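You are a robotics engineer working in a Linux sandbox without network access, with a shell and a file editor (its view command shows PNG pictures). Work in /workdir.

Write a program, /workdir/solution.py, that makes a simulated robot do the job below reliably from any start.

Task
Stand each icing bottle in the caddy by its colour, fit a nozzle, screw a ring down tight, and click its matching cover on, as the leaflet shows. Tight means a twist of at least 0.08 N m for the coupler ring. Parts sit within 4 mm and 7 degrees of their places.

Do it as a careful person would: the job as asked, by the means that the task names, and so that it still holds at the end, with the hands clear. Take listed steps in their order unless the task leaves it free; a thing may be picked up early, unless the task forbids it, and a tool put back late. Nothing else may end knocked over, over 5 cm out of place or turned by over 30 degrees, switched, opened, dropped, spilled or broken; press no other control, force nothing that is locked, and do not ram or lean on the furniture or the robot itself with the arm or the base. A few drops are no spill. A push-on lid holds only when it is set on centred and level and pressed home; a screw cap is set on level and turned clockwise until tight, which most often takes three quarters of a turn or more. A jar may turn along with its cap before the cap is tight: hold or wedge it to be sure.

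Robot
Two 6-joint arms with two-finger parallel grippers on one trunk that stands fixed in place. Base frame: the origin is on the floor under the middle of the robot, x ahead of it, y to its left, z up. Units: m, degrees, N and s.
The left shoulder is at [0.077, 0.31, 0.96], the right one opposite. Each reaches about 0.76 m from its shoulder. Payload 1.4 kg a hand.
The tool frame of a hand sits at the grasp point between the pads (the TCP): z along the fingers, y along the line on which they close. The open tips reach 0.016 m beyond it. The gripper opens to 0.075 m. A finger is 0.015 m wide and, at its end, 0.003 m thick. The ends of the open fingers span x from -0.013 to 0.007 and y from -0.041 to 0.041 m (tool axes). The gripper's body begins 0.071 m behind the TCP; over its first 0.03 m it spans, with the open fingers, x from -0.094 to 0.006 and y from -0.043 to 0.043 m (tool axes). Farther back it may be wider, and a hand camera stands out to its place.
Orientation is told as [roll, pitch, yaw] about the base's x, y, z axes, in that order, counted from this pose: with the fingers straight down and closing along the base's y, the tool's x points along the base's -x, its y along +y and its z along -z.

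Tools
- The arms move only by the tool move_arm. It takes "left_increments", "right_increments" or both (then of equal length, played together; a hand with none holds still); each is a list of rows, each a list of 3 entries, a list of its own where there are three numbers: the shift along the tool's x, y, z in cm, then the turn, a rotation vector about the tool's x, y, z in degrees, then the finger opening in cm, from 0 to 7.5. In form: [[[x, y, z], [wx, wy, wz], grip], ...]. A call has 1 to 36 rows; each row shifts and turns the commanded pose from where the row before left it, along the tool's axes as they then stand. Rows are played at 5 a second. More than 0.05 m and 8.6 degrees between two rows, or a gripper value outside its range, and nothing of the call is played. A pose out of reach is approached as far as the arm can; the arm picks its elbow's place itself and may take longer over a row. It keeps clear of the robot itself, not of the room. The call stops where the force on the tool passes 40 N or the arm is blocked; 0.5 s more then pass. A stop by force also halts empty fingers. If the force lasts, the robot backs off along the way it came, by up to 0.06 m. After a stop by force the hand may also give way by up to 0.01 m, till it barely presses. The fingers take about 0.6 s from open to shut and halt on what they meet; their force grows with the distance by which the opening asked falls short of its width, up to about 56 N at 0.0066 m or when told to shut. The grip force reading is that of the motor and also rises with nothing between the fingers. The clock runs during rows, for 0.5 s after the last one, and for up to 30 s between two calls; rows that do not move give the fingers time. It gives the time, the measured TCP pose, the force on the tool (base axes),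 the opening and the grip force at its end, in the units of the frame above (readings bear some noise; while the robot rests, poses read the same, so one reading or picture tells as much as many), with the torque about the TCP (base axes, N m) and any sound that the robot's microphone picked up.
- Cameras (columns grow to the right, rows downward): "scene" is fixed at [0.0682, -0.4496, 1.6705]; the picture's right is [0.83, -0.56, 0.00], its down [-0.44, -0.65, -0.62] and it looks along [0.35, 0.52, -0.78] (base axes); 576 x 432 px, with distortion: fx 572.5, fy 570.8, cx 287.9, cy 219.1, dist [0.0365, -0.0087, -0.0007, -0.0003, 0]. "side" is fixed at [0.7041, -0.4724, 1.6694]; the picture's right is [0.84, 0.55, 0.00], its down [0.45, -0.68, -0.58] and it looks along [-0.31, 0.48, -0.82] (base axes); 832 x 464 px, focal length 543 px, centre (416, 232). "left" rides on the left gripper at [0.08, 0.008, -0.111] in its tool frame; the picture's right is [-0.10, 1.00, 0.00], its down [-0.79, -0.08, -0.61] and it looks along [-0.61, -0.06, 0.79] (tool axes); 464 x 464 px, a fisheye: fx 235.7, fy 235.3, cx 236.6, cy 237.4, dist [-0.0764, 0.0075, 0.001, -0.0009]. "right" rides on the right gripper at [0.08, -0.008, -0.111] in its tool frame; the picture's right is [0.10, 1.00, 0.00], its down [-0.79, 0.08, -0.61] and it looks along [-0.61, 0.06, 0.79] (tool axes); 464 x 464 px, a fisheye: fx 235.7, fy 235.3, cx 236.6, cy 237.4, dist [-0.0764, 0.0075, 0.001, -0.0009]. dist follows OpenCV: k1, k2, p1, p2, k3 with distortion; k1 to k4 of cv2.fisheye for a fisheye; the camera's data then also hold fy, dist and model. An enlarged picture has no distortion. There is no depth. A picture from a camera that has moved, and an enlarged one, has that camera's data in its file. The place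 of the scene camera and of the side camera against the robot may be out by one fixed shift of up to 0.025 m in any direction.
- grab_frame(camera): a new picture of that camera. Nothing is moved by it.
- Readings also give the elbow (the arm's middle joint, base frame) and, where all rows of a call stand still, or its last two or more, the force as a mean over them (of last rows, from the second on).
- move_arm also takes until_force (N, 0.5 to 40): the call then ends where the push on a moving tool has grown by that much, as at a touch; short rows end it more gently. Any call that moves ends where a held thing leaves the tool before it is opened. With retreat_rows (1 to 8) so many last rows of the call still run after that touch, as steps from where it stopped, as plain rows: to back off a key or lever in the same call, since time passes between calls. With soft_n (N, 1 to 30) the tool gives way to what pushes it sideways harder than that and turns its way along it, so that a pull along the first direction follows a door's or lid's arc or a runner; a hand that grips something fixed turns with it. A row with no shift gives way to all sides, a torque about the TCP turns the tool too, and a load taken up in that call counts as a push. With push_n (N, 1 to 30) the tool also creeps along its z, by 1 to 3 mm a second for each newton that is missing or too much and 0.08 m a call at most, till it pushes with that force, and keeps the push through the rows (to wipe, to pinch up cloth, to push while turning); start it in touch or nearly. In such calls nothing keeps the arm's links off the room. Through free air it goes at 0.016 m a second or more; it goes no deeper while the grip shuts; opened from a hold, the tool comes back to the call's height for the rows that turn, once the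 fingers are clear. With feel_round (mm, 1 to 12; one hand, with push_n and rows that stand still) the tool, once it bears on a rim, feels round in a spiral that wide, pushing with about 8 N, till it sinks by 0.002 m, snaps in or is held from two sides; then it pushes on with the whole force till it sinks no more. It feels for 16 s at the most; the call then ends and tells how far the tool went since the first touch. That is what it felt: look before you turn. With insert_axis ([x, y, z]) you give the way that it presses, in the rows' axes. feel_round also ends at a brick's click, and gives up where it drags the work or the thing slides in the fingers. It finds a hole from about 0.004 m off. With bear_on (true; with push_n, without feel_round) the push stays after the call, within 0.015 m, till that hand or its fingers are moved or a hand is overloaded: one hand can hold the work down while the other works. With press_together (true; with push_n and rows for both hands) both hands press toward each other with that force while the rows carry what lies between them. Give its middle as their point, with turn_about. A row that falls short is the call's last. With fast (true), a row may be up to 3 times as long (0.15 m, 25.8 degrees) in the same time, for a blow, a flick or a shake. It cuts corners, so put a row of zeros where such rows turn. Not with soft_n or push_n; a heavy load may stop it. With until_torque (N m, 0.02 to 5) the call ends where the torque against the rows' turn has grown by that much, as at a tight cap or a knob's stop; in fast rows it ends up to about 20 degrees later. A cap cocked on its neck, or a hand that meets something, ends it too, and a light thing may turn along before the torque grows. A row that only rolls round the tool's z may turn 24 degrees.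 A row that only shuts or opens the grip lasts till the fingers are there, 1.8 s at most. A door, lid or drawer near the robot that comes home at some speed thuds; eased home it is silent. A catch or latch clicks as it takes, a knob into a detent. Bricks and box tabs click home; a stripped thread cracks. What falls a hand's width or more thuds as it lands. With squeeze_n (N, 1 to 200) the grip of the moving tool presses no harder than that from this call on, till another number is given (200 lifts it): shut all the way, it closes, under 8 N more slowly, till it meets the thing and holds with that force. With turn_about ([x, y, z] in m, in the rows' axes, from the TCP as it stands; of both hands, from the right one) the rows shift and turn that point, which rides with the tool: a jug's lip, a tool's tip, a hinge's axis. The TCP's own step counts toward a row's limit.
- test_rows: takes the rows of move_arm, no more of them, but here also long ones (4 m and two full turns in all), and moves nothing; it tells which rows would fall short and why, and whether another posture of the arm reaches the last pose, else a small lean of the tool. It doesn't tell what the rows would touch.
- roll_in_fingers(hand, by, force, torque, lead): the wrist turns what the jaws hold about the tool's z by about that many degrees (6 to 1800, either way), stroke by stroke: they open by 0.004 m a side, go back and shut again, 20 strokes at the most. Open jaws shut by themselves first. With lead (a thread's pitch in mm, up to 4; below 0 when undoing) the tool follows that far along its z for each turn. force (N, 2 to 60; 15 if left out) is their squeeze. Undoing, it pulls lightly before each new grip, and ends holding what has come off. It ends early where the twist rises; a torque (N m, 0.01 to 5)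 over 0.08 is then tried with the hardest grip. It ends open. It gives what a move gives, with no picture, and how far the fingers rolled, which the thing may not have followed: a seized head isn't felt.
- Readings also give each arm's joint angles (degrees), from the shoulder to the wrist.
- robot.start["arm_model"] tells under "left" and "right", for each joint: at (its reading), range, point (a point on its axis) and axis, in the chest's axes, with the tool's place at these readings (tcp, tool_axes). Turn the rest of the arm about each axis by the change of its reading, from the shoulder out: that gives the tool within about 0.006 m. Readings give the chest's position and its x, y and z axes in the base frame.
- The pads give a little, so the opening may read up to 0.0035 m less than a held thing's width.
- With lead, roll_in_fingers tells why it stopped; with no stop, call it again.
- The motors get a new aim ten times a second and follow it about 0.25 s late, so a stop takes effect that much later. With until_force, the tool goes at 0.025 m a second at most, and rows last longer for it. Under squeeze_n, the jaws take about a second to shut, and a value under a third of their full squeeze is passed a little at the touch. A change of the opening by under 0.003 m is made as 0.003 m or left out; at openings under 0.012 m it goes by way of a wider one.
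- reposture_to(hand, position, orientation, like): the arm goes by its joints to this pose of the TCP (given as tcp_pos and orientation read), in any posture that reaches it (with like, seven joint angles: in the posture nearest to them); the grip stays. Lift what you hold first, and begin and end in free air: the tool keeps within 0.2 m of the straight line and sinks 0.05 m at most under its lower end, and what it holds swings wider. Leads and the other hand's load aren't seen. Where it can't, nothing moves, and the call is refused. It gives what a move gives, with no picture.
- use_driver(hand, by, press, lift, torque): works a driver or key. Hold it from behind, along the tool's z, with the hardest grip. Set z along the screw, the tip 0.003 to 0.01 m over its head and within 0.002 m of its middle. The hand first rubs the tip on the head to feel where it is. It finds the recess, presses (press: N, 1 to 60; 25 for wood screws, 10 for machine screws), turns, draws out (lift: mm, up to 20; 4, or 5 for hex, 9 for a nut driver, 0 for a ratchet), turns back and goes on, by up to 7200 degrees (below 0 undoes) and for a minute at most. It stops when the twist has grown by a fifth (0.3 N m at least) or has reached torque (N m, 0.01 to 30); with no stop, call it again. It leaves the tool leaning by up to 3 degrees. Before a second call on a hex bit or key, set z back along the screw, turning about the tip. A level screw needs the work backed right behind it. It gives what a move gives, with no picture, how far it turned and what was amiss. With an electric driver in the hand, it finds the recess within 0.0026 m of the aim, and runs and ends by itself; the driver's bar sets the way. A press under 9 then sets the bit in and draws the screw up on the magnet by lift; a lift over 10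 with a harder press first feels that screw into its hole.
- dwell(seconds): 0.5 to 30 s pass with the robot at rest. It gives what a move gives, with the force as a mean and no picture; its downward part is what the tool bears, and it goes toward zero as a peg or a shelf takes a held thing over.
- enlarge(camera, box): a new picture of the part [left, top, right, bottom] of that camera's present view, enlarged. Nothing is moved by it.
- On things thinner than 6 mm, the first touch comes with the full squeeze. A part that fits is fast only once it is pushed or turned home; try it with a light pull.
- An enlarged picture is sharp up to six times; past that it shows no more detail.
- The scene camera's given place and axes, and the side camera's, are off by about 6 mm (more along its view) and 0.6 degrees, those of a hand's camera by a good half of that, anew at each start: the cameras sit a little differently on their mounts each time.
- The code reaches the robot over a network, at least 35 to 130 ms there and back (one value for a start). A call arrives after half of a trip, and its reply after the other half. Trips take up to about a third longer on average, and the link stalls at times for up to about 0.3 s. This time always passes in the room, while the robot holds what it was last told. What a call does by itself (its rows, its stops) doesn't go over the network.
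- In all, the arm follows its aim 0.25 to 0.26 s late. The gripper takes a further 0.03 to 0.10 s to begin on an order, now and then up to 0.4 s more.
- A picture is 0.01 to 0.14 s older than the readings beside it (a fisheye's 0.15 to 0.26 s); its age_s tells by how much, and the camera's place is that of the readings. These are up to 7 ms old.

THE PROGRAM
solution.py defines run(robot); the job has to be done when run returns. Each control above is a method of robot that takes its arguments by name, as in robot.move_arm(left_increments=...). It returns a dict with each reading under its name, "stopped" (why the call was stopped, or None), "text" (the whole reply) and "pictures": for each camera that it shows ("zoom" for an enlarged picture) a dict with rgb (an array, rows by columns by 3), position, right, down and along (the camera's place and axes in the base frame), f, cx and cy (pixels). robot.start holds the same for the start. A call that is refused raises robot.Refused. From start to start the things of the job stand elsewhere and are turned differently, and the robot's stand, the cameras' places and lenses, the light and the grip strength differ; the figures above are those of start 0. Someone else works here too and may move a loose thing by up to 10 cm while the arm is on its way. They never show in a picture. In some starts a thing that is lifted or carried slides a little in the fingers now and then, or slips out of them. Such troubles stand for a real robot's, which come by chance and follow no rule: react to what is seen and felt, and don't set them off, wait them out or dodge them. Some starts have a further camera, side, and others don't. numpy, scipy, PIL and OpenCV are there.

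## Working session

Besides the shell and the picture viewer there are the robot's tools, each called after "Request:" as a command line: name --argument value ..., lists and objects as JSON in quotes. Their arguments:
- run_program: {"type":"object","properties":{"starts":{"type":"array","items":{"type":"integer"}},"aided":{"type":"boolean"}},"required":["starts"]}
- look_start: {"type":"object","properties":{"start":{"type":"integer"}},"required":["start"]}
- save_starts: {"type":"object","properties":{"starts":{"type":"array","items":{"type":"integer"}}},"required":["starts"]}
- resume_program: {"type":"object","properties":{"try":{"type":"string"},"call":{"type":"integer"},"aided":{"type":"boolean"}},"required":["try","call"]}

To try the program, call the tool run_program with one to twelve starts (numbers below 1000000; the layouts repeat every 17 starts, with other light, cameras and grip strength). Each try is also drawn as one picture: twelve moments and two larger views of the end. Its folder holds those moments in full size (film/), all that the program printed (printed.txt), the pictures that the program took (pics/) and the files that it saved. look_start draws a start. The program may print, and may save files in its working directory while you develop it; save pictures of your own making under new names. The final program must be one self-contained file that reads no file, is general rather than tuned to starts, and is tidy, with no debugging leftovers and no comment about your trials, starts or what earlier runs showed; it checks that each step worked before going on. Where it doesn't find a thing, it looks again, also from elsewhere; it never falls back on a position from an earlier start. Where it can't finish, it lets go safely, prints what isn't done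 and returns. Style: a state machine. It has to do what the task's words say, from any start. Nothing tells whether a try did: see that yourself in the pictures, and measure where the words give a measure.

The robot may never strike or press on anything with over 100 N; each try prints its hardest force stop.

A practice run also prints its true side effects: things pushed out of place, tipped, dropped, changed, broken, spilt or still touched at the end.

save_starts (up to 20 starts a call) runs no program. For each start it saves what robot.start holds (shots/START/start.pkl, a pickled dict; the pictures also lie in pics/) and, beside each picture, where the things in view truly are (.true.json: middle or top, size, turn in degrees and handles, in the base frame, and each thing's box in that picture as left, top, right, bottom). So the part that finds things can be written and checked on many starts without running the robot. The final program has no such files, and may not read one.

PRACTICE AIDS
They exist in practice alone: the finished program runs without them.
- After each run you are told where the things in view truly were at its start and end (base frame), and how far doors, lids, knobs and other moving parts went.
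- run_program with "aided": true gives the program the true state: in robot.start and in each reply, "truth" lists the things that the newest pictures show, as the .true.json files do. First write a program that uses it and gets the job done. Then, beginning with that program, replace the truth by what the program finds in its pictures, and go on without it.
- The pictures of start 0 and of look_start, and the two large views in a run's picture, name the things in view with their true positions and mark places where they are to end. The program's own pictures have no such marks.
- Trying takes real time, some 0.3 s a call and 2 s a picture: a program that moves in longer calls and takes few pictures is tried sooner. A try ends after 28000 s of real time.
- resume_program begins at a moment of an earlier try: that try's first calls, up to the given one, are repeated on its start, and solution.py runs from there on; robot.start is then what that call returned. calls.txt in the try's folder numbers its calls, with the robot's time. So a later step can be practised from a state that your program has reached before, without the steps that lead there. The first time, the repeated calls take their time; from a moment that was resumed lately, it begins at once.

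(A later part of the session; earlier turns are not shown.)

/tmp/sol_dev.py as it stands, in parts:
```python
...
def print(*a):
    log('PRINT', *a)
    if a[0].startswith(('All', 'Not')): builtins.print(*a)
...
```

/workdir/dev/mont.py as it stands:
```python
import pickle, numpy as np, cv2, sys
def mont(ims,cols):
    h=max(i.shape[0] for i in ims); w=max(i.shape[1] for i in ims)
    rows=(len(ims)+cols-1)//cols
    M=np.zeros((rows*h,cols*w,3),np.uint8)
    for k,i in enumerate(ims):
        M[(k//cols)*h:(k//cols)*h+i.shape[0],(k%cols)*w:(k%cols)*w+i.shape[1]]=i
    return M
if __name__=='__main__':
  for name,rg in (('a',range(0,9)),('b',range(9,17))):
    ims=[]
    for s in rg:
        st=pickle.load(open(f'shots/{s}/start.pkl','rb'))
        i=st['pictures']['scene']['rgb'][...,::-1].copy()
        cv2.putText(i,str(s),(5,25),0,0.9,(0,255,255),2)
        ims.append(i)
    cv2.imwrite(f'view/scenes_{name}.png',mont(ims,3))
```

View /workdir/view/m.png

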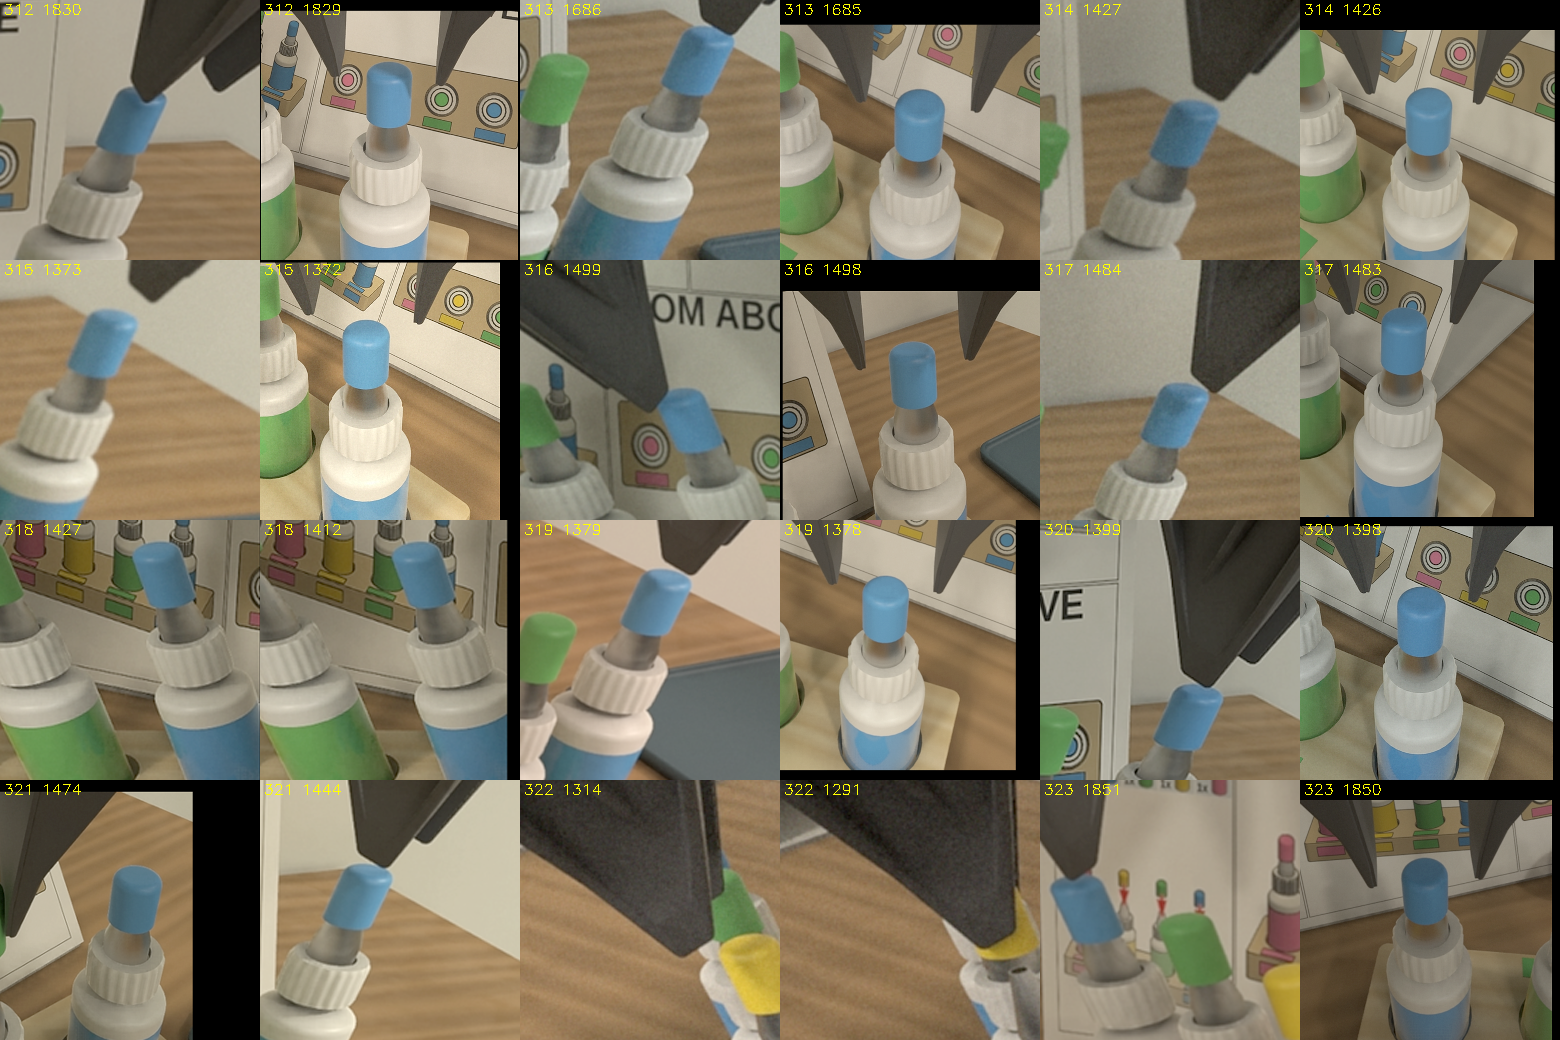

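```bash
cd /workdir && ls runs/035_start322/ runs/035_start322/film | head -40; cat runs/035_start322/printed.txt | tail -20; cat dev/m.py
```

```text
runs/035_start322/:
calls.txt
film
film.png
pics
printed.txt
solution.py

runs/035_start322/film:
00_0s.png
01_55s.png
02_100s.png
03_158s.png
04_253s.png
05_395s.png
06_547s.png
07_714s.png
08_884s.png
09_1089s.png
10_1343s.png
11_1639s.png
All four bottles are fitted.
#!/usr/bin/env python3
# m.py cols scale files...  -> view/m.png
import os,sys
sys.argv=sys.argv[:3]+[f for f in sys.argv[3:] if os.path.exists(f)]
import sys,cv2,os
sys.path.insert(0,os.path.dirname(__file__))
from mont import mont
cols=int(sys.argv[1]);sc=float(sys.argv[2]);ims=[]
for f in sys.argv[3:]:
    i=cv2.imread(f)
    if sc!=1: i=cv2.resize(i,None,fx=sc,fy=sc,interpolation=cv2.INTER_AREA if sc<1 else cv2.INTER_CUBIC)
    if os.environ.get('G'): i=(255*(i/255.)**float(os.environ['G'])).astype('uint8')
    cv2.putText(i,os.path.basename(f)[:-4],(3,14),0,0.5,(0,255,255),1);ims.append(i)
cv2.imwrite('/workdir/view/m.png',mont(ims,cols))
```

```bash
cd /workdir && python3 dev/m.py 1 1.5 runs/035_start322/film/11_1639s.png && python3 -c "
import cv2;print(cv2.imread('view/m.png').shape)"
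```

```text
(600, 960, 3)
```

View /workdir/view/m.png

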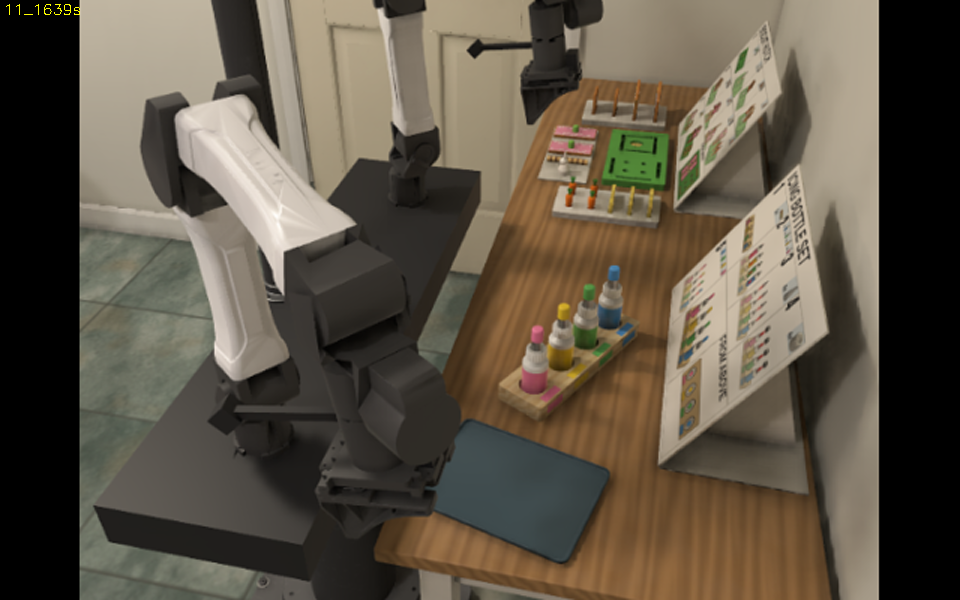

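```bash
cd /workdir && wc -l src/*.py && cat src/f_plan.py
```

```text
   205 src/a_base.py
   571 src/b_vision.py
   161 src/c_filter.py
   188 src/d_arm.py
   269 src/e_world.py
   277 src/f_plan.py
   573 src/g_job.py
  2244 total


# ---------------------------------------------------------------- choosing arms, grasps and routes

TRAVEL_Z = 0.912


def hand_points(opening):
    """Points over the hand in the tool frame, and the room that each needs."""
    half, balls = opening / MM / 2, []
    for z in np.arange(16, -57, -6):
        thick = np.interp(z, [-56, -30, -10, 0, 16], [26, 15.7, 7.5, 5.7, 3])
        back = min(-7, -8 - 0.92 * (12 - z))
        for x, y in ((6, 0), (6, thick), (back, 2), ((6 + back) / 2, 1 + thick / 2)):
            balls += [(x, half + y, z, 0), (x, -half - y, z, 0)]
    balls += [(x, y, z, 10) for x, y, z in mesh(np.linspace(-85, -3, 6), np.linspace(-34, 34, 5), [-76, -95])]
    balls += [(80, 0, -111, 24), (55, 0, -118, 16), (30, 0, -125, 16)]
    balls += [(-44, 0, -131, 45), (-83, 8, -166, 45), (-46, -9, -240, 45)]
    balls = np.array(balls) * MM
    return balls[:, :3], balls[:, 3] + 1.5 * MM + 0.035 * np.linalg.norm(balls[:, :3] - PINCH, axis=1)


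def hold_for(shape, tilt, lean=0):
    """The pose, in the tool frame, of a part that is taken with the hand tilted; its top leans away from the hand."""

    def lowest(angle):
        return PARTS[shape].toe + (4 * np.cos(angle) + 6.5 * abs(np.sin(angle))) * MM

    stance = shape.leaning(lean)
    pinch = stance.apply(UP * max(PARTS[shape].pinch, lowest(tilt + lean)))
    pinch[2] = max(pinch[2], lowest(tilt))
    return hand_at(pinch, attitude(0, tilt)).inverse() @ stance


class Site:
    """Where a part's foot is taken from or set down.

    rise: how far it goes straight up from there; push: the force that it takes there; lean: how far its top
    leans away from the hand when it is let go; swings: the hand's headings there, from the arm's bearing;
    wary: whether the hand may only come low over bare table.
    """

    SWINGS = np.array([0, 15, -15, 30, -30, 45, -45, 60, -60, 80, -80]) * DEG

    def __init__(self, shape, foot, rise=0.022, push=0, lean=0, swings=SWINGS, wary=False):
        self.shape, self.foot, self.rise, self.push = shape, foot, rise, push
        self.lean, self.swings, self.wary = lean, swings, wary

    def tool(self, hold, yaw):
        ground = Pose(self.foot.p, frame(self.foot.axis, flat(yaw + np.pi / 2)))
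        return ground @ self.shape.leaning(self.lean) @ squared(hold).inverse()

    def standoff(self, hold, yaw):
        """The hand drawn back along its fingers till they are clear of the part."""
        back = self.shape.height - PARTS[self.shape].pinch + 16 * MM
        return self.tool(hold, yaw) @ Pose([0, 0, -back])


class Grasp:
    def __init__(self, arm, hold, yaw, score):
        self.arm, self.hold, self.yaw, self.score = arm, hold, yaw, score
        self.tilt = np.arctan2(-hold.axis[0], -hold.axis[2])


class Planner:
    """Rates hand poses against the arms' reach and the things as they stand now."""

    TILTS = np.array([16, 8, 24, 0, 31, 37, 42, -9]) * DEG
    FALLEN_TILTS = np.array([50, 44, 40, 35, 30, 22, 10, 0, -12, -24]) * DEG     # with the wrist over the part's top

    def __init__(self, world, least_margin=2 * DEG, liked_swing=0):
        self.world, self.least_margin, self.liked_swing, self.rated = world, least_margin, liked_swing, {}
        self.solids = world.solids(*(part for part in world.parts if part.in_hand))

    def clearance(self, tool, hand, site=None):
        """The least spare room round the hand. Parts stacked at the site may be touched."""
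        points, room = tool.apply(hand[0]), hand[1]
        least = (points[:, 2] - room - TRAY_Z - 5 * MM)[room > 3 * MM].min()
        for shape, pose in self.solids:
            local = pose.local(points)
            near = np.linalg.norm(local - shape.middle, axis=1) < shape.span + room + 0.015
            if shape in PARTS and site and np.linalg.norm((pose.p - site.foot.p)[:2]) < 0.012:
                continue
            near |= shape is LEAFLET
            if near.any():
                least = min(least, (shape.distance(local[near]) - room[near]).min())
        return least

    def rate(self, arm, site, poses, hand):
        """A score of up to 2 for these poses, or None if one of them won't do."""
        margin = room = 1.0
        for pose in poses:
            margin = min(margin, arm.margin(pose, site.push if pose is poses[0] else 0))
            if margin < self.least_margin:
                return None
        for pose in poses + [poses[0].nudged(poses[0].twist_to(poses[-1]) / 2)]:
            room = min(room, self.clearance(pose, hand, site))
            if room < 0:
                return None
        return min(margin / (14 * DEG), 1) + min(room / (6 * MM), 1)

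    def rate_yaw(self, arm, site, hold, yaw):
        tool, (points, room) = site.tool(hold, yaw), hand_points(PARTS[site.shape].opening)
        body = tool.apply(points)
        if site.wary and not self.world.bare(body[(room > 0.01) & (body[:, 2] - room < TABLE_Z + 0.05)]).all():
            return None
        return self.rate(arm, site, [tool, tool.shifted(site.rise * UP), site.standoff(hold, yaw)], (points, room))

    def grasp(self, arm, site, hold):
        """The best way to have the part at the site with that hold, or None."""
        best = None
        if arm.range(site.foot.p) < 0.72:
            for swing in sorted(site.swings, key=lambda swing: abs(swing - self.liked_swing)):
                cost = 0.5 * abs(swing - self.liked_swing)
                if best and best.score > 2 - cost:
                    break
                yaw = arm.bearing(site.foot.p) + swing
                score = self.rate_yaw(arm, site, hold, yaw)
                if score is not None and (best is None or score - cost > best.score):
                    best = Grasp(arm, hold, yaw, score - cost)
        return best

    def grasps(self, site):
        """The best grasp of an upright part at the site for each arm and tilt that has one."""
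        if site not in self.rated:
            found = {(arm, tilt): self.grasp(arm, site, hold_for(site.shape, tilt))
                     for arm in self.world.arms for tilt in self.TILTS}
            self.rated[site] = {key: grasp for key, grasp in found.items() if grasp}
        return self.rated[site]

    def direct(self, source, target):
        """The grasp at the source that also serves best at the target, or None; it needs no spot between."""
        options = []
        for (arm, tilt), there in self.grasps(target).items():
            here = self.grasps(source).get((arm, tilt))
            if here:
                score = min(here.score, there.score) + 0.1 * (here.score + there.score) - 0.7 * abs(tilt - 15 * DEG)
                options.append(Grasp(arm, here.hold, here.yaw, score))
        return max(options, key=lambda grasp: grasp.score, default=None), None

    def relay(self, source, target):
        """A grasp at the source, and a free spot from which the part can be taken anew for the target."""
        firsts, seconds = (sorted(self.grasps(site).values(), key=lambda g: -g.score) for site in (source, target))
        spots = self.world.free_spots()
        options = []
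        for first in firsts[:4]:
            for second in seconds[:4]:
                misfit = sum(self.range_misfit(grasp, spots) for grasp in (first, second))
                misfit += 0.1 * np.linalg.norm(spots - source.foot.p, axis=1)
                for spot in spots[np.argsort(misfit)[:12:3]]:
                    site = Site(source.shape, Pose(spot))
                    legs = [self.grasp(grasp.arm, site, grasp.hold) for grasp in (first, second)]
                    if all(legs):
                        options.append((min(grasp.score for grasp in legs + [first, second]), first, site))
                        break
            if options and max(option[0] for option in options) > 1.3:
                break
        return max(options, key=lambda option: option[0], default=(0, None, None))[1:]

    def fallen_grasps(self, site):
        """The grasps of a fallen part, the best first. One that lies on its side is taken across its axis."""
        axis, grasps = site.foot.axis, []
        for arm in self.world.arms:
            for side in (1, -1):
                swings = [wrap(heading(side * axis) - arm.bearing(site.foot.p))] if axis[2] > -0.9 else site.swings
                approach = Site(site.shape, site.foot, swings=swings, wary=True)
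                grasps += [self.grasp(arm, approach, hold_for(site.shape, -side * tilt, side * angle_between(UP, axis)))
                           for tilt in self.FALLEN_TILTS]
        return sorted(filter(None, grasps), key=lambda g: 0.5 * abs(abs(g.tilt) - angle_between(UP, axis)) - g.score)

    def righting(self, source):
        """A grasp of a fallen part, and a free spot at which to let it go: upright, or else ready to be turned."""
        shape, grasps = source.shape, self.fallen_grasps(source)
        for rest in shape.rests:
            for lean in rest + np.arange(0, 0.75 * shape.topples(rest), 6 * DEG):
                for grasp in grasps:
                    spot = abs(abs(grasp.tilt) - lean) < 52 * DEG and self.turning_place(source, grasp, lean, rest > 0)
                    if spot:
                        return grasp, spot
        return None, None

    def turning_place(self, source, grasp, lean, again):
        """A spot for the part at that lean, with the hand sideways on, where it tilts farthest; or None.

        If the part has to be turned again, there has to be room for that too.
        """
        arm, side, spots = grasp.arm, np.sign(grasp.tilt), self.world.free_spots()
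        holds = [grasp.hold] + [hold_for(source.shape, (3 - 38 * side) * DEG, side * lean)] * int(again)
        misfit = np.abs(np.linalg.norm((spots - arm.chain.base)[:, :2], axis=1) - 0.37)
        spots = spots[np.argsort(misfit + 0.1 * np.linalg.norm(spots - source.foot.p, axis=1))[:100:4]]
        for swing in np.array([80, 60, -80, -60]) * np.copysign(DEG, wrap(grasp.yaw - arm.bearing(source.foot.p))):
            for spot in spots:
                site = Site(source.shape, Pose(spot), lean=side * lean, swings=[swing], wary=True)
                if all(self.grasp(arm, site, hold) for hold in holds):
                    return site
        return None

    @staticmethod
    def range_misfit(grasp, spots):
        """How far the spots lie from the range that suits the grasp's tilt."""
        ranges = np.linalg.norm((spots - grasp.arm.chain.base)[:, :2], axis=1)
        return np.maximum(np.abs(ranges - 0.33 - 0.22 * np.clip(grasp.tilt, -0.16, 0.75)) - 0.05, 0)

    def resting_place(self, arm, part):
        """A free spot at which the arm can stand the part that it holds, leaning as little as may be; or None."""
        spots, grasp = self.world.free_spots(), Grasp(arm, part.own, 0, 0)
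        misfit = self.range_misfit(grasp, spots) + 0.1 * np.linalg.norm(spots - part.pose.p, axis=1)
        for lean in np.sign(grasp.tilt) * np.array([0, 7, 14, 21, 35, 50, 90, 140]) * DEG:
            for spot in spots[np.argsort(misfit)[:60:4]]:
                site = Site(part.shape, Pose(spot), lean=lean)
                if self.grasp(arm, site, part.own):
                    return site
        return None

    def stroke(self, site):
        """The grasp that turns a ring farthest at a time with the elbow well bent, and its first and last yaw."""
        step, options = 7.5 * DEG, []
        hand = hand_points(PARTS[RING].opening)
        for (arm, tilt), grasp in self.grasps(site).items():
            ends, least_bend = [], min(39 * DEG, arm.posture(site.tool(grasp.hold, grasp.yaw))[2] - 7 * DEG)
            for way in (step, -step):
                yaw = grasp.yaw
                while abs(yaw + way - grasp.yaw) < 62 * DEG:
                    tool = site.tool(grasp.hold, yaw + way)
                    if not self.rate(arm, site, [tool], hand) or arm.posture(tool)[2] < least_bend:
                        break
                    yaw += way
                ends.append(yaw)
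            score = min(ends[0] - ends[1], 100 * DEG) + 0.3 * grasp.score - 0.8 * abs(tilt - 10 * DEG)
            options.append((score, grasp, *ends))
        return max(options, key=lambda option: option[0], default=(0, None, 0, 0))[1:]

    # ---- routes

    @staticmethod
    def within_reach(arm, pose):
        """The pose, tilted about the pinch as little as it takes to be in reach; or None."""
        pinch = pose.apply(PINCH)
        outwards = np.cross(flat(arm.bearing(pinch)), UP)
        for tilt in (0, 5, -5, 10, -10, 16, -16, 22, -22, 30, -30, 38):
            tilted = pose.turned(tilt * DEG * outwards, pinch)
            if arm.margin(tilted) > 2.5 * DEG:
                return tilted
        return None

    @staticmethod
    def arc(arm, start, goal, pull):
        """Poses that swing the hand round the arm's post from start to goal, drawn in by pull on the way."""
        (a, b), base = (pose.apply(PINCH) for pose in (start, goal)), arm.chain.base
        sweep = wrap(arm.bearing(b) - arm.bearing(a))
        twist = rotvec(rot(-sweep * UP) @ goal.R @ start.R.T)
        count = int(max(np.linalg.norm(b - a) / 0.06, np.linalg.norm(twist) / (16 * DEG))) + 1
        poses = []
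        for share in np.arange(1, count + 1) / count:
            radius = arm.range(a) + share * (arm.range(b) - arm.range(a)) - pull * np.sin(np.pi * share)
            pinch = base * [1, 1, 0] + radius * flat(arm.bearing(a) + share * sweep)
            pinch[2] = a[2] + share * (b[2] - a[2])
            poses.append(hand_at(pinch, rot(share * sweep * UP) @ rot(share * twist) @ start.R))
        return poses

    def route(self, arm, goal):
        """Poses that lift the hand to travelling height and bring it over the goal."""
        hand = hand_points(arm.grip)
        for part in self.world.parts:
            if part.holder is arm:
                rims = [Edges.circle(UP * z, r, ANY, 0.01).points for r, z in part.shape.outline]
                skin = part.own.apply(np.vstack(rims))
                hand = np.vstack([hand[0], skin]), np.r_[hand[1], np.full(len(skin), 3 * MM)]
        for extra, pull in ((0, 0), (0, 0.06), (0.025, 0.03), (0.025, 0.12), (0.06, 0.08)):
            start, end = (pose.shifted(UP * max(TRAVEL_Z + extra - pose.apply(PINCH)[2], 0))
                          for pose in (arm.pose, goal))
            climb = start.p - arm.pose.p
            lift = [arm.pose.shifted(share * climb) for share in (0.35, 0.7, 1.0) if climb[2] > 0.004]
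            poses = [self.within_reach(arm, pose) for pose in lift + self.arc(arm, start, end, pull)]
            if all(poses) and all(self.clearance(pose, hand) > 0 for pose in poses[len(lift):]):
                return poses
        raise Trouble(f"there is no clear way for the {arm.side} arm")
```

```bash
cd /workdir && sed -n 1,420p src/g_job.py
```

```text
# ---------------------------------------------------------------- the job

class Job:
    """The state machine. Each state is a method that does one step, checks it and returns the next state."""

    OUTLOOKS = (("left", [0.30, 0.33, 0.95], 0, 22), ("left", [0.38, 0.18, 0.96], -10, 30),
                ("right", [0.33, -0.20, 0.95], 15, 24))
    PITCH, THREAD = 2.5 * MM, 900 * DEG
    RING_DOWN = 74 * MM
    AMPLE_MARGIN = 3.5 * DEG
    AIMS = np.array([0, 0, 0, -2, 2]) * MM                  # outwards from the place, at each try
    SWINGS = np.array([0, 0, 30, -30, 0, 60, -60]) * DEG    # of the hand from the arm's bearing, at each try
    SEARCH_SWINGS = np.array([0, 50, -50]) * DEG            # the same, at each round of a search
    MOST_TRIES, MOST_TROUBLES = 12, 60

    def __init__(self, robot):
        self.world = World(robot)
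        self.arm = self.world.left
        self.spotter = self.part = self.grasp = self.spot = self.step = None
        self.tries, self.searches, self.rightings, self.turned = Counter(), Counter(), Counter(), Counter()
        self.parked = set()
        self.troubles, self.failures, self.hint = 0, 0, None

    def run(self):
        state = self.survey
        while state:
            try:
                state = state()
            except (Trouble, ValueError, cv2.error) as trouble:
                print(f"{state.__name__}: {trouble}")
                self.troubles += 1
                self.tries[self.step] += 1
                state = self.recover if self.troubles < self.MOST_TROUBLES + self.MOST_TRIES else self.finish

    # ---- what stands where

    def seated(self, shape, colour):
        """The part of that shape that sits on the stack of that colour, or None."""
        if shape is BOTTLE:
            return next((t for t in self.world.parts if t.holder is self.world.caddy and t.colour == colour), None)
        bottle = self.seated(BOTTLE, colour)
        return next((t for t in self.world.parts if bottle and t.holder is bottle and t.shape is shape), None)

    def done(self, shape, colour):
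        part = self.seated(shape, colour)
        return part is not None and (part.fast or shape in (BOTTLE, NOZZLE))

    def open_steps(self):
        """The steps of the leaflet's earliest stage that are still to be done and can be."""
        colours = range(4)
        for shape in PARTS:
            steps = [(shape, c) for c in colours if not self.done(shape, c) and self.tries[shape, c] < self.MOST_TRIES]
            if steps:
                return steps
            colours = [c for c in colours if self.done(shape, c)]
        return []

    def seat_of(self, shape, colour):
        """What carries the part of that step, and the part's place on it."""
        if shape is BOTTLE:
            return self.world.caddy, Pose([CADDY.HOLES[colour], 0, CADDY.FLOOR])
        return self.seated(BOTTLE, colour), Pose(UP * PARTS[shape].seat)

    def seat_site(self, shape, colour):
        carrier, place = self.seat_of(shape, colour)
        if not carrier.known:
            raise Trouble("the caddy is not where it was")
        return Site(shape, carrier.pose @ place, PARTS[shape].entry + 12 * MM, 30 if shape is COVER else 0)

    def destination(self):
        return self.spot or self.seat_site(*self.step)

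    @staticmethod
    def site_of(part):
        if not part.known:
            raise Trouble(f"the {part} is not where it was")
        return Site(part.shape, part.pose, push=24 if part.holder else 0, wary=part.fallen)

    # ---- moving and looking

    def planner(self, *least_margin):
        """A planner that comes from another side when the step has failed more than once."""
        return Planner(self.world, *least_margin, liked_swing=self.SWINGS[self.tries[self.step] % len(self.SWINGS)])

    def travel(self, arm, goal):
        """Takes one arm over the goal at travelling height, with the other one out of its way."""
        self.park(self.world.other(arm))
        self.parked.discard(arm)
        self.arm, self.spotter = arm, None
        arm.go(*Planner(self.world).route(arm, goal), rest=1)

    def park(self, arm):
        if arm not in self.parked:
            goal = hand_at([0.25, 0.46 * arm.sign, 0.96], attitude(0, 8 * DEG))
            arm.go(*Planner(self.world).route(arm, goal))
            self.parked.add(arm)

    def watch(self, point):
        """Sets the idle hand where its camera sees the point from the side, past its own fingers."""
        arm = self.world.other(self.arm)
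        pinch = np.array([0.25, arm.sign * np.clip(arm.sign * point[1] + 0.36, 0.2, 0.46), 0.94])
        yaw = heading(point - pinch + [0.09, 0, 0]) + arm.sign * 40 * DEG
        self.parked.discard(arm)
        arm.grip = 0.015
        arm.go(*Planner(self.world).route(arm, hand_at(pinch, attitude(yaw, 10 * DEG))), rest=1)
        self.spotter = arm

    def overlook(self, point, swing=0.0):
        """Puts the nearer hand's camera where it sees that point well, swung round it by that much if it can be."""
        arm = min(self.world.arms, key=lambda arm: arm.range(point) + (0 if arm is self.arm else 0.08))
        reach, yaw = np.clip(arm.range(point) - 0.09, 0.19, 0.46), arm.bearing(point)
        pinch = np.r_[(arm.chain.base + reach * flat(yaw))[:2], TRAVEL_Z + 0.01]
        pinch[0], arm.grip = max(pinch[0], 0.2), 0.075
        goal = hand_at(pinch, attitude(yaw, np.interp(reach, [0.19, 0.3, 0.46], [5, 22, 30]) * DEG))
        aside = goal.turned(swing * UP, point)
        self.travel(arm, aside if aside.p[0] > 0.2 and arm.margin(aside) > self.AMPLE_MARGIN else goal)
        return arm

    def look(self, point, radius, *needed):
        """Enlarged pictures round the point, which have to show the needed things. Tells how each thing fared."""
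        outcomes = defaultdict(lambda: HIDDEN)
        for arm in filter(None, (self.arm, self.spotter)):
            for thing, outcome in self.world.see_all(arm, arm.photograph(point, radius)).items():
                if outcomes[thing] == HIDDEN:
                    outcomes[thing] = outcome
        for thing in needed:
            if outcomes[thing] != SEEN:
                raise Trouble(f"the {thing} is not seen where it should be")
        return outcomes

    def glide(self, pose_at, start, end, step=4 * MM, true_to=None):
        """Moves through pose_at(gap) in small steps. Returns the gap that is left if something is in the way."""
        arm = self.arm
        for gap in np.linspace(start, end, int(np.ceil((start - end) / step - 0.01)) + 1)[1:]:
            if not arm.go(pose_at(gap), step=0.006):
                return (arm.pose.p - pose_at(0).p) @ unit(pose_at(1).p - pose_at(0).p)
        for _ in range(3 if true_to else 0):
            miss = arm.pose.apply(PINCH) - pose_at(end).apply(PINCH)
            if np.linalg.norm(miss * [1, 1, 0.4]) < true_to or not arm.go(pose_at(end)):
                break
        return None

    def sink(self, pose_at, gap):
        """Lowers the hand through pose_at(gap) till it is down or held up. Returns the gap that is left."""
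        arm = self.arm
        while True:
            gap -= 3 * MM
            arm.follow(arm.readings_for([pose_at(gap)]), step=0.006)
            left = (arm.pose.apply(PINCH) - pose_at(0).apply(PINCH))[2]
            if left < 1.4 * MM:
                return left
            if arm.blocked or left - gap > 6.5 * MM:
                arm.follow(arm.readings_for([pose_at(left)]), step=0.008)
                return left

    def holds(self, part):
        return -3.8 * MM < self.arm.opening - PARTS[part.shape].width < 1.0 * MM

    def check_hold(self):
        if not self.holds(self.part):
            raise Trouble(f"the {self.part} is not between the fingers")

    # ---- states: finding things and choosing the next step

    def survey(self):
        world = self.world
        for side, pinch, yaw, tilt in self.OUTLOOKS:
            arm = getattr(world, side)
            arm.grip = 0.075
            self.travel(arm, hand_at(pinch, attitude(yaw * DEG, tilt * DEG)))
            picture = arm.photograph()
            world.take_in(arm, picture)
        self.hint = world.small_parts_hint(arm, picture)
        return self.choose

    def likely_place(self, thing):
        """Where to begin looking: where the thing was last, or among its like."""
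        for place in reversed(thing.losses):
            if not thing.misled_at(place):
                return place
        small = thing.shape in (NOZZLE, RING, COVER)
        alike = [t.pose.p for t in self.world.known() if (t.shape in (NOZZLE, RING, COVER)) == small]
        if alike:
            return np.mean(alike, 0)
        return self.hint if small and self.hint is not None else WORK_AREA.mean(0) * [1, 0]

    def sought(self):
        return [thing for thing in self.world.unfound() if self.searches[thing] < len(self.SEARCH_SWINGS)]

    def search(self):
        """Looks the table over, patch by patch, outwards from where the thing is likely to be."""
        world, thing = self.world, self.sought()[0]
        self.searches[thing] += 1
        centre = np.r_[self.likely_place(thing)[:2], TRAY_Z]
        shifts = mesh(np.arange(-4, 5), np.arange(-8, 9), [0]) * 0.14 @ rot(self.searches[thing] * 0.5 * UP)
        patches = [centre + shift for shift in sorted(shifts, key=np.linalg.norm)]
        patches = [np.r_[max(patch[0], 0.27), patch[1:]] for patch in patches if in_work_area(patch)]
        for patch in filter(world.near_table, patches):
            arm = self.overlook(patch, self.SEARCH_SWINGS[self.searches[thing] - 1])
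            world.take_in(arm, arm.photograph())
            if thing.shape in (NOZZLE, RING, COVER):
                world.take_in(arm, arm.photograph(patch, 0.125))
            if thing.anchor is not None:
                self.searches[thing] = 0
                break
        return self.choose

    def choose(self):
        self.step = self.part = self.spot = None
        if self.troubles >= self.MOST_TROUBLES:
            return self.finish
        if self.sought():
            return self.search
        steps = sorted(self.open_steps(), key=self.tries.__getitem__)
        if not steps or not self.world.caddy.known:
            return self.finish
        for self.step in steps:
            self.part = self.seated(*self.step)
            if self.part:
                return self.screw
        right = self.world.right
        targets = {step: self.seat_site(*step) for step in steps}
        loose = [t for t in self.world.known() if t.shape is steps[0][0] and not t.holder
                 and t.colour in [None] + [colour for _, colour in steps]]
        sources = {t: self.site_of(t) for t in loose if not t.fallen}
        pairs = [(step, part) for step in steps for part in sources if part.colour in (None, step[1])]
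        pairs.sort(key=lambda pair: (self.tries[pair[0]], -right.range(targets[pair[0]].foot.p),
                                     -right.range(pair[1].pose.p)))
        self.step = steps[0]
        for planner in (self.planner(self.AMPLE_MARGIN), self.planner()):
            for way in (planner.direct, planner.relay):
                for self.step, self.part in pairs:
                    self.grasp, self.spot = way(sources[self.part], targets[self.step])
                    if self.grasp:
                        return self.fetch
        self.step = steps[0]
        for self.part in loose:
            if self.part.fallen and self.rightings[self.part] < self.MOST_TRIES:
                self.rightings[self.part] += 1
                self.grasp, self.spot = Planner(self.world, self.AMPLE_MARGIN).righting(self.site_of(self.part))
                if self.grasp:
                    return self.fetch
        self.part = None
        if not loose:
            self.tries[self.step] = self.MOST_TRIES
            raise Trouble(f"no {steps[0][0].name} is found for the {COLOUR_NAMES[steps[0][1]]} stack")
        for part in loose:
            if part.losses:
                part.lose()
        raise Trouble(f"there is no way to bring a {steps[0][0].name} to its place")

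    # ---- states: bringing a part

    def reach_for(self):
        """Brings the open fingers round the part, looking three times on the way."""
        part, grasp, world = self.part, self.grasp, self.world
        arm, shape, planned = grasp.arm, part.shape, part.pose
        radius = min(shape.span + 0.02, 0.06)

        def check_site(picture):
            world.take_in(arm, picture)
            site = self.site_of(part)
            moved = np.linalg.norm(site.foot.p - planned.p) > 0.02 or site.foot.axis @ planned.axis < 0.9
            if moved or not Planner(world).rate_yaw(arm, site, grasp.hold, grasp.yaw):
                raise Trouble(f"the planned grasp no longer suits the {part}")

        def pose_at(gap):
            return self.site_of(part).tool(grasp.hold, grasp.yaw) @ Pose([0, 0, -gap])

        arm.grip = PARTS[shape].opening
        self.travel(arm, self.site_of(part).standoff(grasp.hold, grasp.yaw))
        check_site(arm.photograph() if shape is BOTTLE or part.holder else arm.photograph(part.middle, 0.075))
        if shape is not BOTTLE:
            self.watch(part.middle)
        if not arm.go(self.site_of(part).standoff(grasp.hold, grasp.yaw), step=0.02, rest=1):
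            raise Trouble(f"something is in the way over the {part}")
        if part.losses:
            check_site(arm.photograph(part.middle, radius))
        gap = np.linalg.norm(arm.pose.p - pose_at(0).p)
        if self.look(part.middle, radius)[part] != SEEN and not part.holder:
            part.lose()
            raise Trouble(f"the {part} is not where it was")
        left = self.glide(pose_at, gap, 5 * MM, step=9 * MM)
        if left is None:
            if self.look(part.middle, radius)[part] == MISSING:
                raise Trouble(f"the {part} is not where it was")
            left = self.glide(pose_at, 5 * MM, 0, step=3 * MM, true_to=1.1 * MM)
        if left is not None:
            raise Trouble(f"the fingers are held up at the {part}")

    def fetch(self):
        self.reach_for()
        arm, part = self.arm, self.part
        arm.set_grip(0, squeeze_n=PARTS[part.shape].squeeze)
        self.check_hold()
        part.grip(arm, self.world.IN_HAND)
        self.failures, self.world.link.heard = 0, ""
        arm.go(arm.pose.shifted(UP * 0.022), step=0.008, rest=1)
        self.check_hold()
        self.look(part.middle, min(part.shape.span + 0.012, 0.06))
        return self.carry

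    def carry(self):
        arm, part, site = self.arm, self.part, self.destination()
        self.grasp = self.planner().grasp(arm, site, part.own)
        if self.grasp is None:
            self.spot = Planner(self.world).resting_place(arm, part)
            if self.spot is None:
                raise Trouble(f"the {part} cannot be set down as it is held")
            return self.carry
        self.travel(arm, site.tool(part.own, self.grasp.yaw).shifted(site.rise * UP))
        self.check_hold()
        self.world.take_in(arm, arm.photograph())
        moved = np.linalg.norm(self.destination().foot.p - site.foot.p) > 0.015
        if moved or not Planner(self.world).rate_yaw(arm, self.destination(), part.own, self.grasp.yaw):
            raise Trouble(f"the planned way no longer suits the {part}'s place")
        if self.spot:
            return self.set_down
        self.watch(site.foot.p)
        return self.lower

    def lower(self):
        """Lines the held part up with its place by sight and lowers it till it rests there."""
        arm, part, entry = self.arm, self.part, PARTS[self.part.shape].entry
        aim = self.AIMS[self.tries[self.step] % len(self.AIMS)] * flat(self.grasp.yaw)

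        def pose_at(gap):
            return self.destination().tool(part.own, self.grasp.yaw).shifted(aim + gap * UP)

        def line_up(gap, *needed):
            for _ in range(3):
                self.check_hold()
                low, high = self.destination().foot.p - UP * 0.02, part.pose.apply(UP * min(part.shape.height, 0.06))
                self.look((low + high) / 2, np.linalg.norm(high - low) / 2 + 0.022, part, *needed)
                miss = arm.pose.apply(PINCH) - pose_at(gap).apply(PINCH)
                if np.linalg.norm(miss[:2]) < 3 * MM or not arm.go(pose_at(gap), step=0.006):
                    break

        gap, left = entry + 14 * MM, None
        if not arm.go(pose_at(gap + 4 * MM), pose_at(gap), step=0.015, rest=1):
            raise Trouble(f"something is in the way under the {part}")
        line_up(gap, self.seat_of(*self.step)[0])
        for stop in [entry + 5 * MM] + [12 * MM] * int(entry > 30 * MM):
            left = self.glide(pose_at, gap, stop, step=3.5 * MM) if left is None else left
            if left is None:
                line_up(stop)
                gap = stop - 3 * MM
                left = self.glide(pose_at, stop, gap, true_to=1.0 * MM)
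        left = self.sink(pose_at, gap) if left is None else left
        if left > 3.5 * MM:
            raise Trouble(f"the {part} is held up {left / MM:.0f} mm over its place")
        return self.press if part.shape is COVER else self.release

    def set_down(self):
        """Lowers the held part onto the free spot till it rests there, to be taken anew."""
        part = self.part

        def pose_at(gap):
            return self.spot.tool(part.own, self.grasp.yaw).shifted(gap * UP)

        if self.arm.go(pose_at(28 * MM), pose_at(24 * MM), step=0.015, rest=1):
            self.look(part.middle, part.shape.span + 0.025)
            self.sink(pose_at, 24 * MM)
        return self.release

    def seat(self):
        """Takes the part to be at its place, which it may have nudged."""
        carrier, place = self.seat_of(*self.step)
        self.world.caddy.loosen(sigmas(0.7, 0, 0, 0.3))
        carrier.loosen(sigmas(0.7, 0, 0.2, 0))
        self.part.put(place, sigmas(1.3, 1.5, 2.5, 0), carrier)

    def release(self):
        arm, part, site = self.arm, self.part, self.destination()
        hold = part.own
        arm.set_grip(PARTS[part.shape].opening)
        if self.spot:
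            part.put(site.foot, sigmas(2.5, 0.5, 0.5, 0))
        else:
            self.seat()
        arm.go(arm.pose @ Pose([0, 0, -0.006]), site.standoff(hold, self.grasp.yaw), step=0.012, rest=1)
        if site.wary or abs(site.lean) > 30 * DEG:
            part.lose()
            return self.choose
        return self.inspect

    def inspect(self):
        """Checks that the part stands at its place."""
        part = self.part
        centre = part.middle if self.spot else part.pose.p + UP * (0.035 if part.shape is BOTTLE else -0.004)
        radius = 0.062 if part.shape is BOTTLE else 0.045
        if self.look(centre, radius)[part] != SEEN:
            self.overlook(centre)
            self.watch(centre)
            if self.look(centre, radius)[part] != SEEN and not part.fast:
                part.lose()
                raise Trouble(f"the {part} is not seen where it was set down")
        if not self.spot:
            carrier, place = self.seat_of(*self.step)
            miss = part.own.p - place.p
            askew = np.linalg.norm(miss[:2]) > 3.2 * MM or abs(miss[2]) > 3 * MM or part.own.axis[2] < np.cos(5.5 * DEG)
            if (askew or part.shape is COVER) and not part.fast:
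                part.put(part.pose, sigmas(1.5, 1.5, 2, 0))
                raise Trouble(f"the {part} does not sit right")
            part.put(Pose(np.r_[part.own.p[:2], place.p[2]]), sigmas(0.5, 0.3, 0.4, 0), carrier)
        return self.choose

    # ---- states: fastening

    def bear(self, rest, force, asked):
        """Presses down from that reading till the force is felt, without creeping sideways.

        Returns the force that had to be asked for, and the shift that keeps the hand in its place.
        """
        arm, shift = self.arm, np.zeros(3)
        for _ in range(3):
            arm.follow([arm.pressing(rest.shifted(shift), asked)], step=0.007, rest=1)
            short, creep = force - arm.value("force")[2], arm.creep(rest)
```

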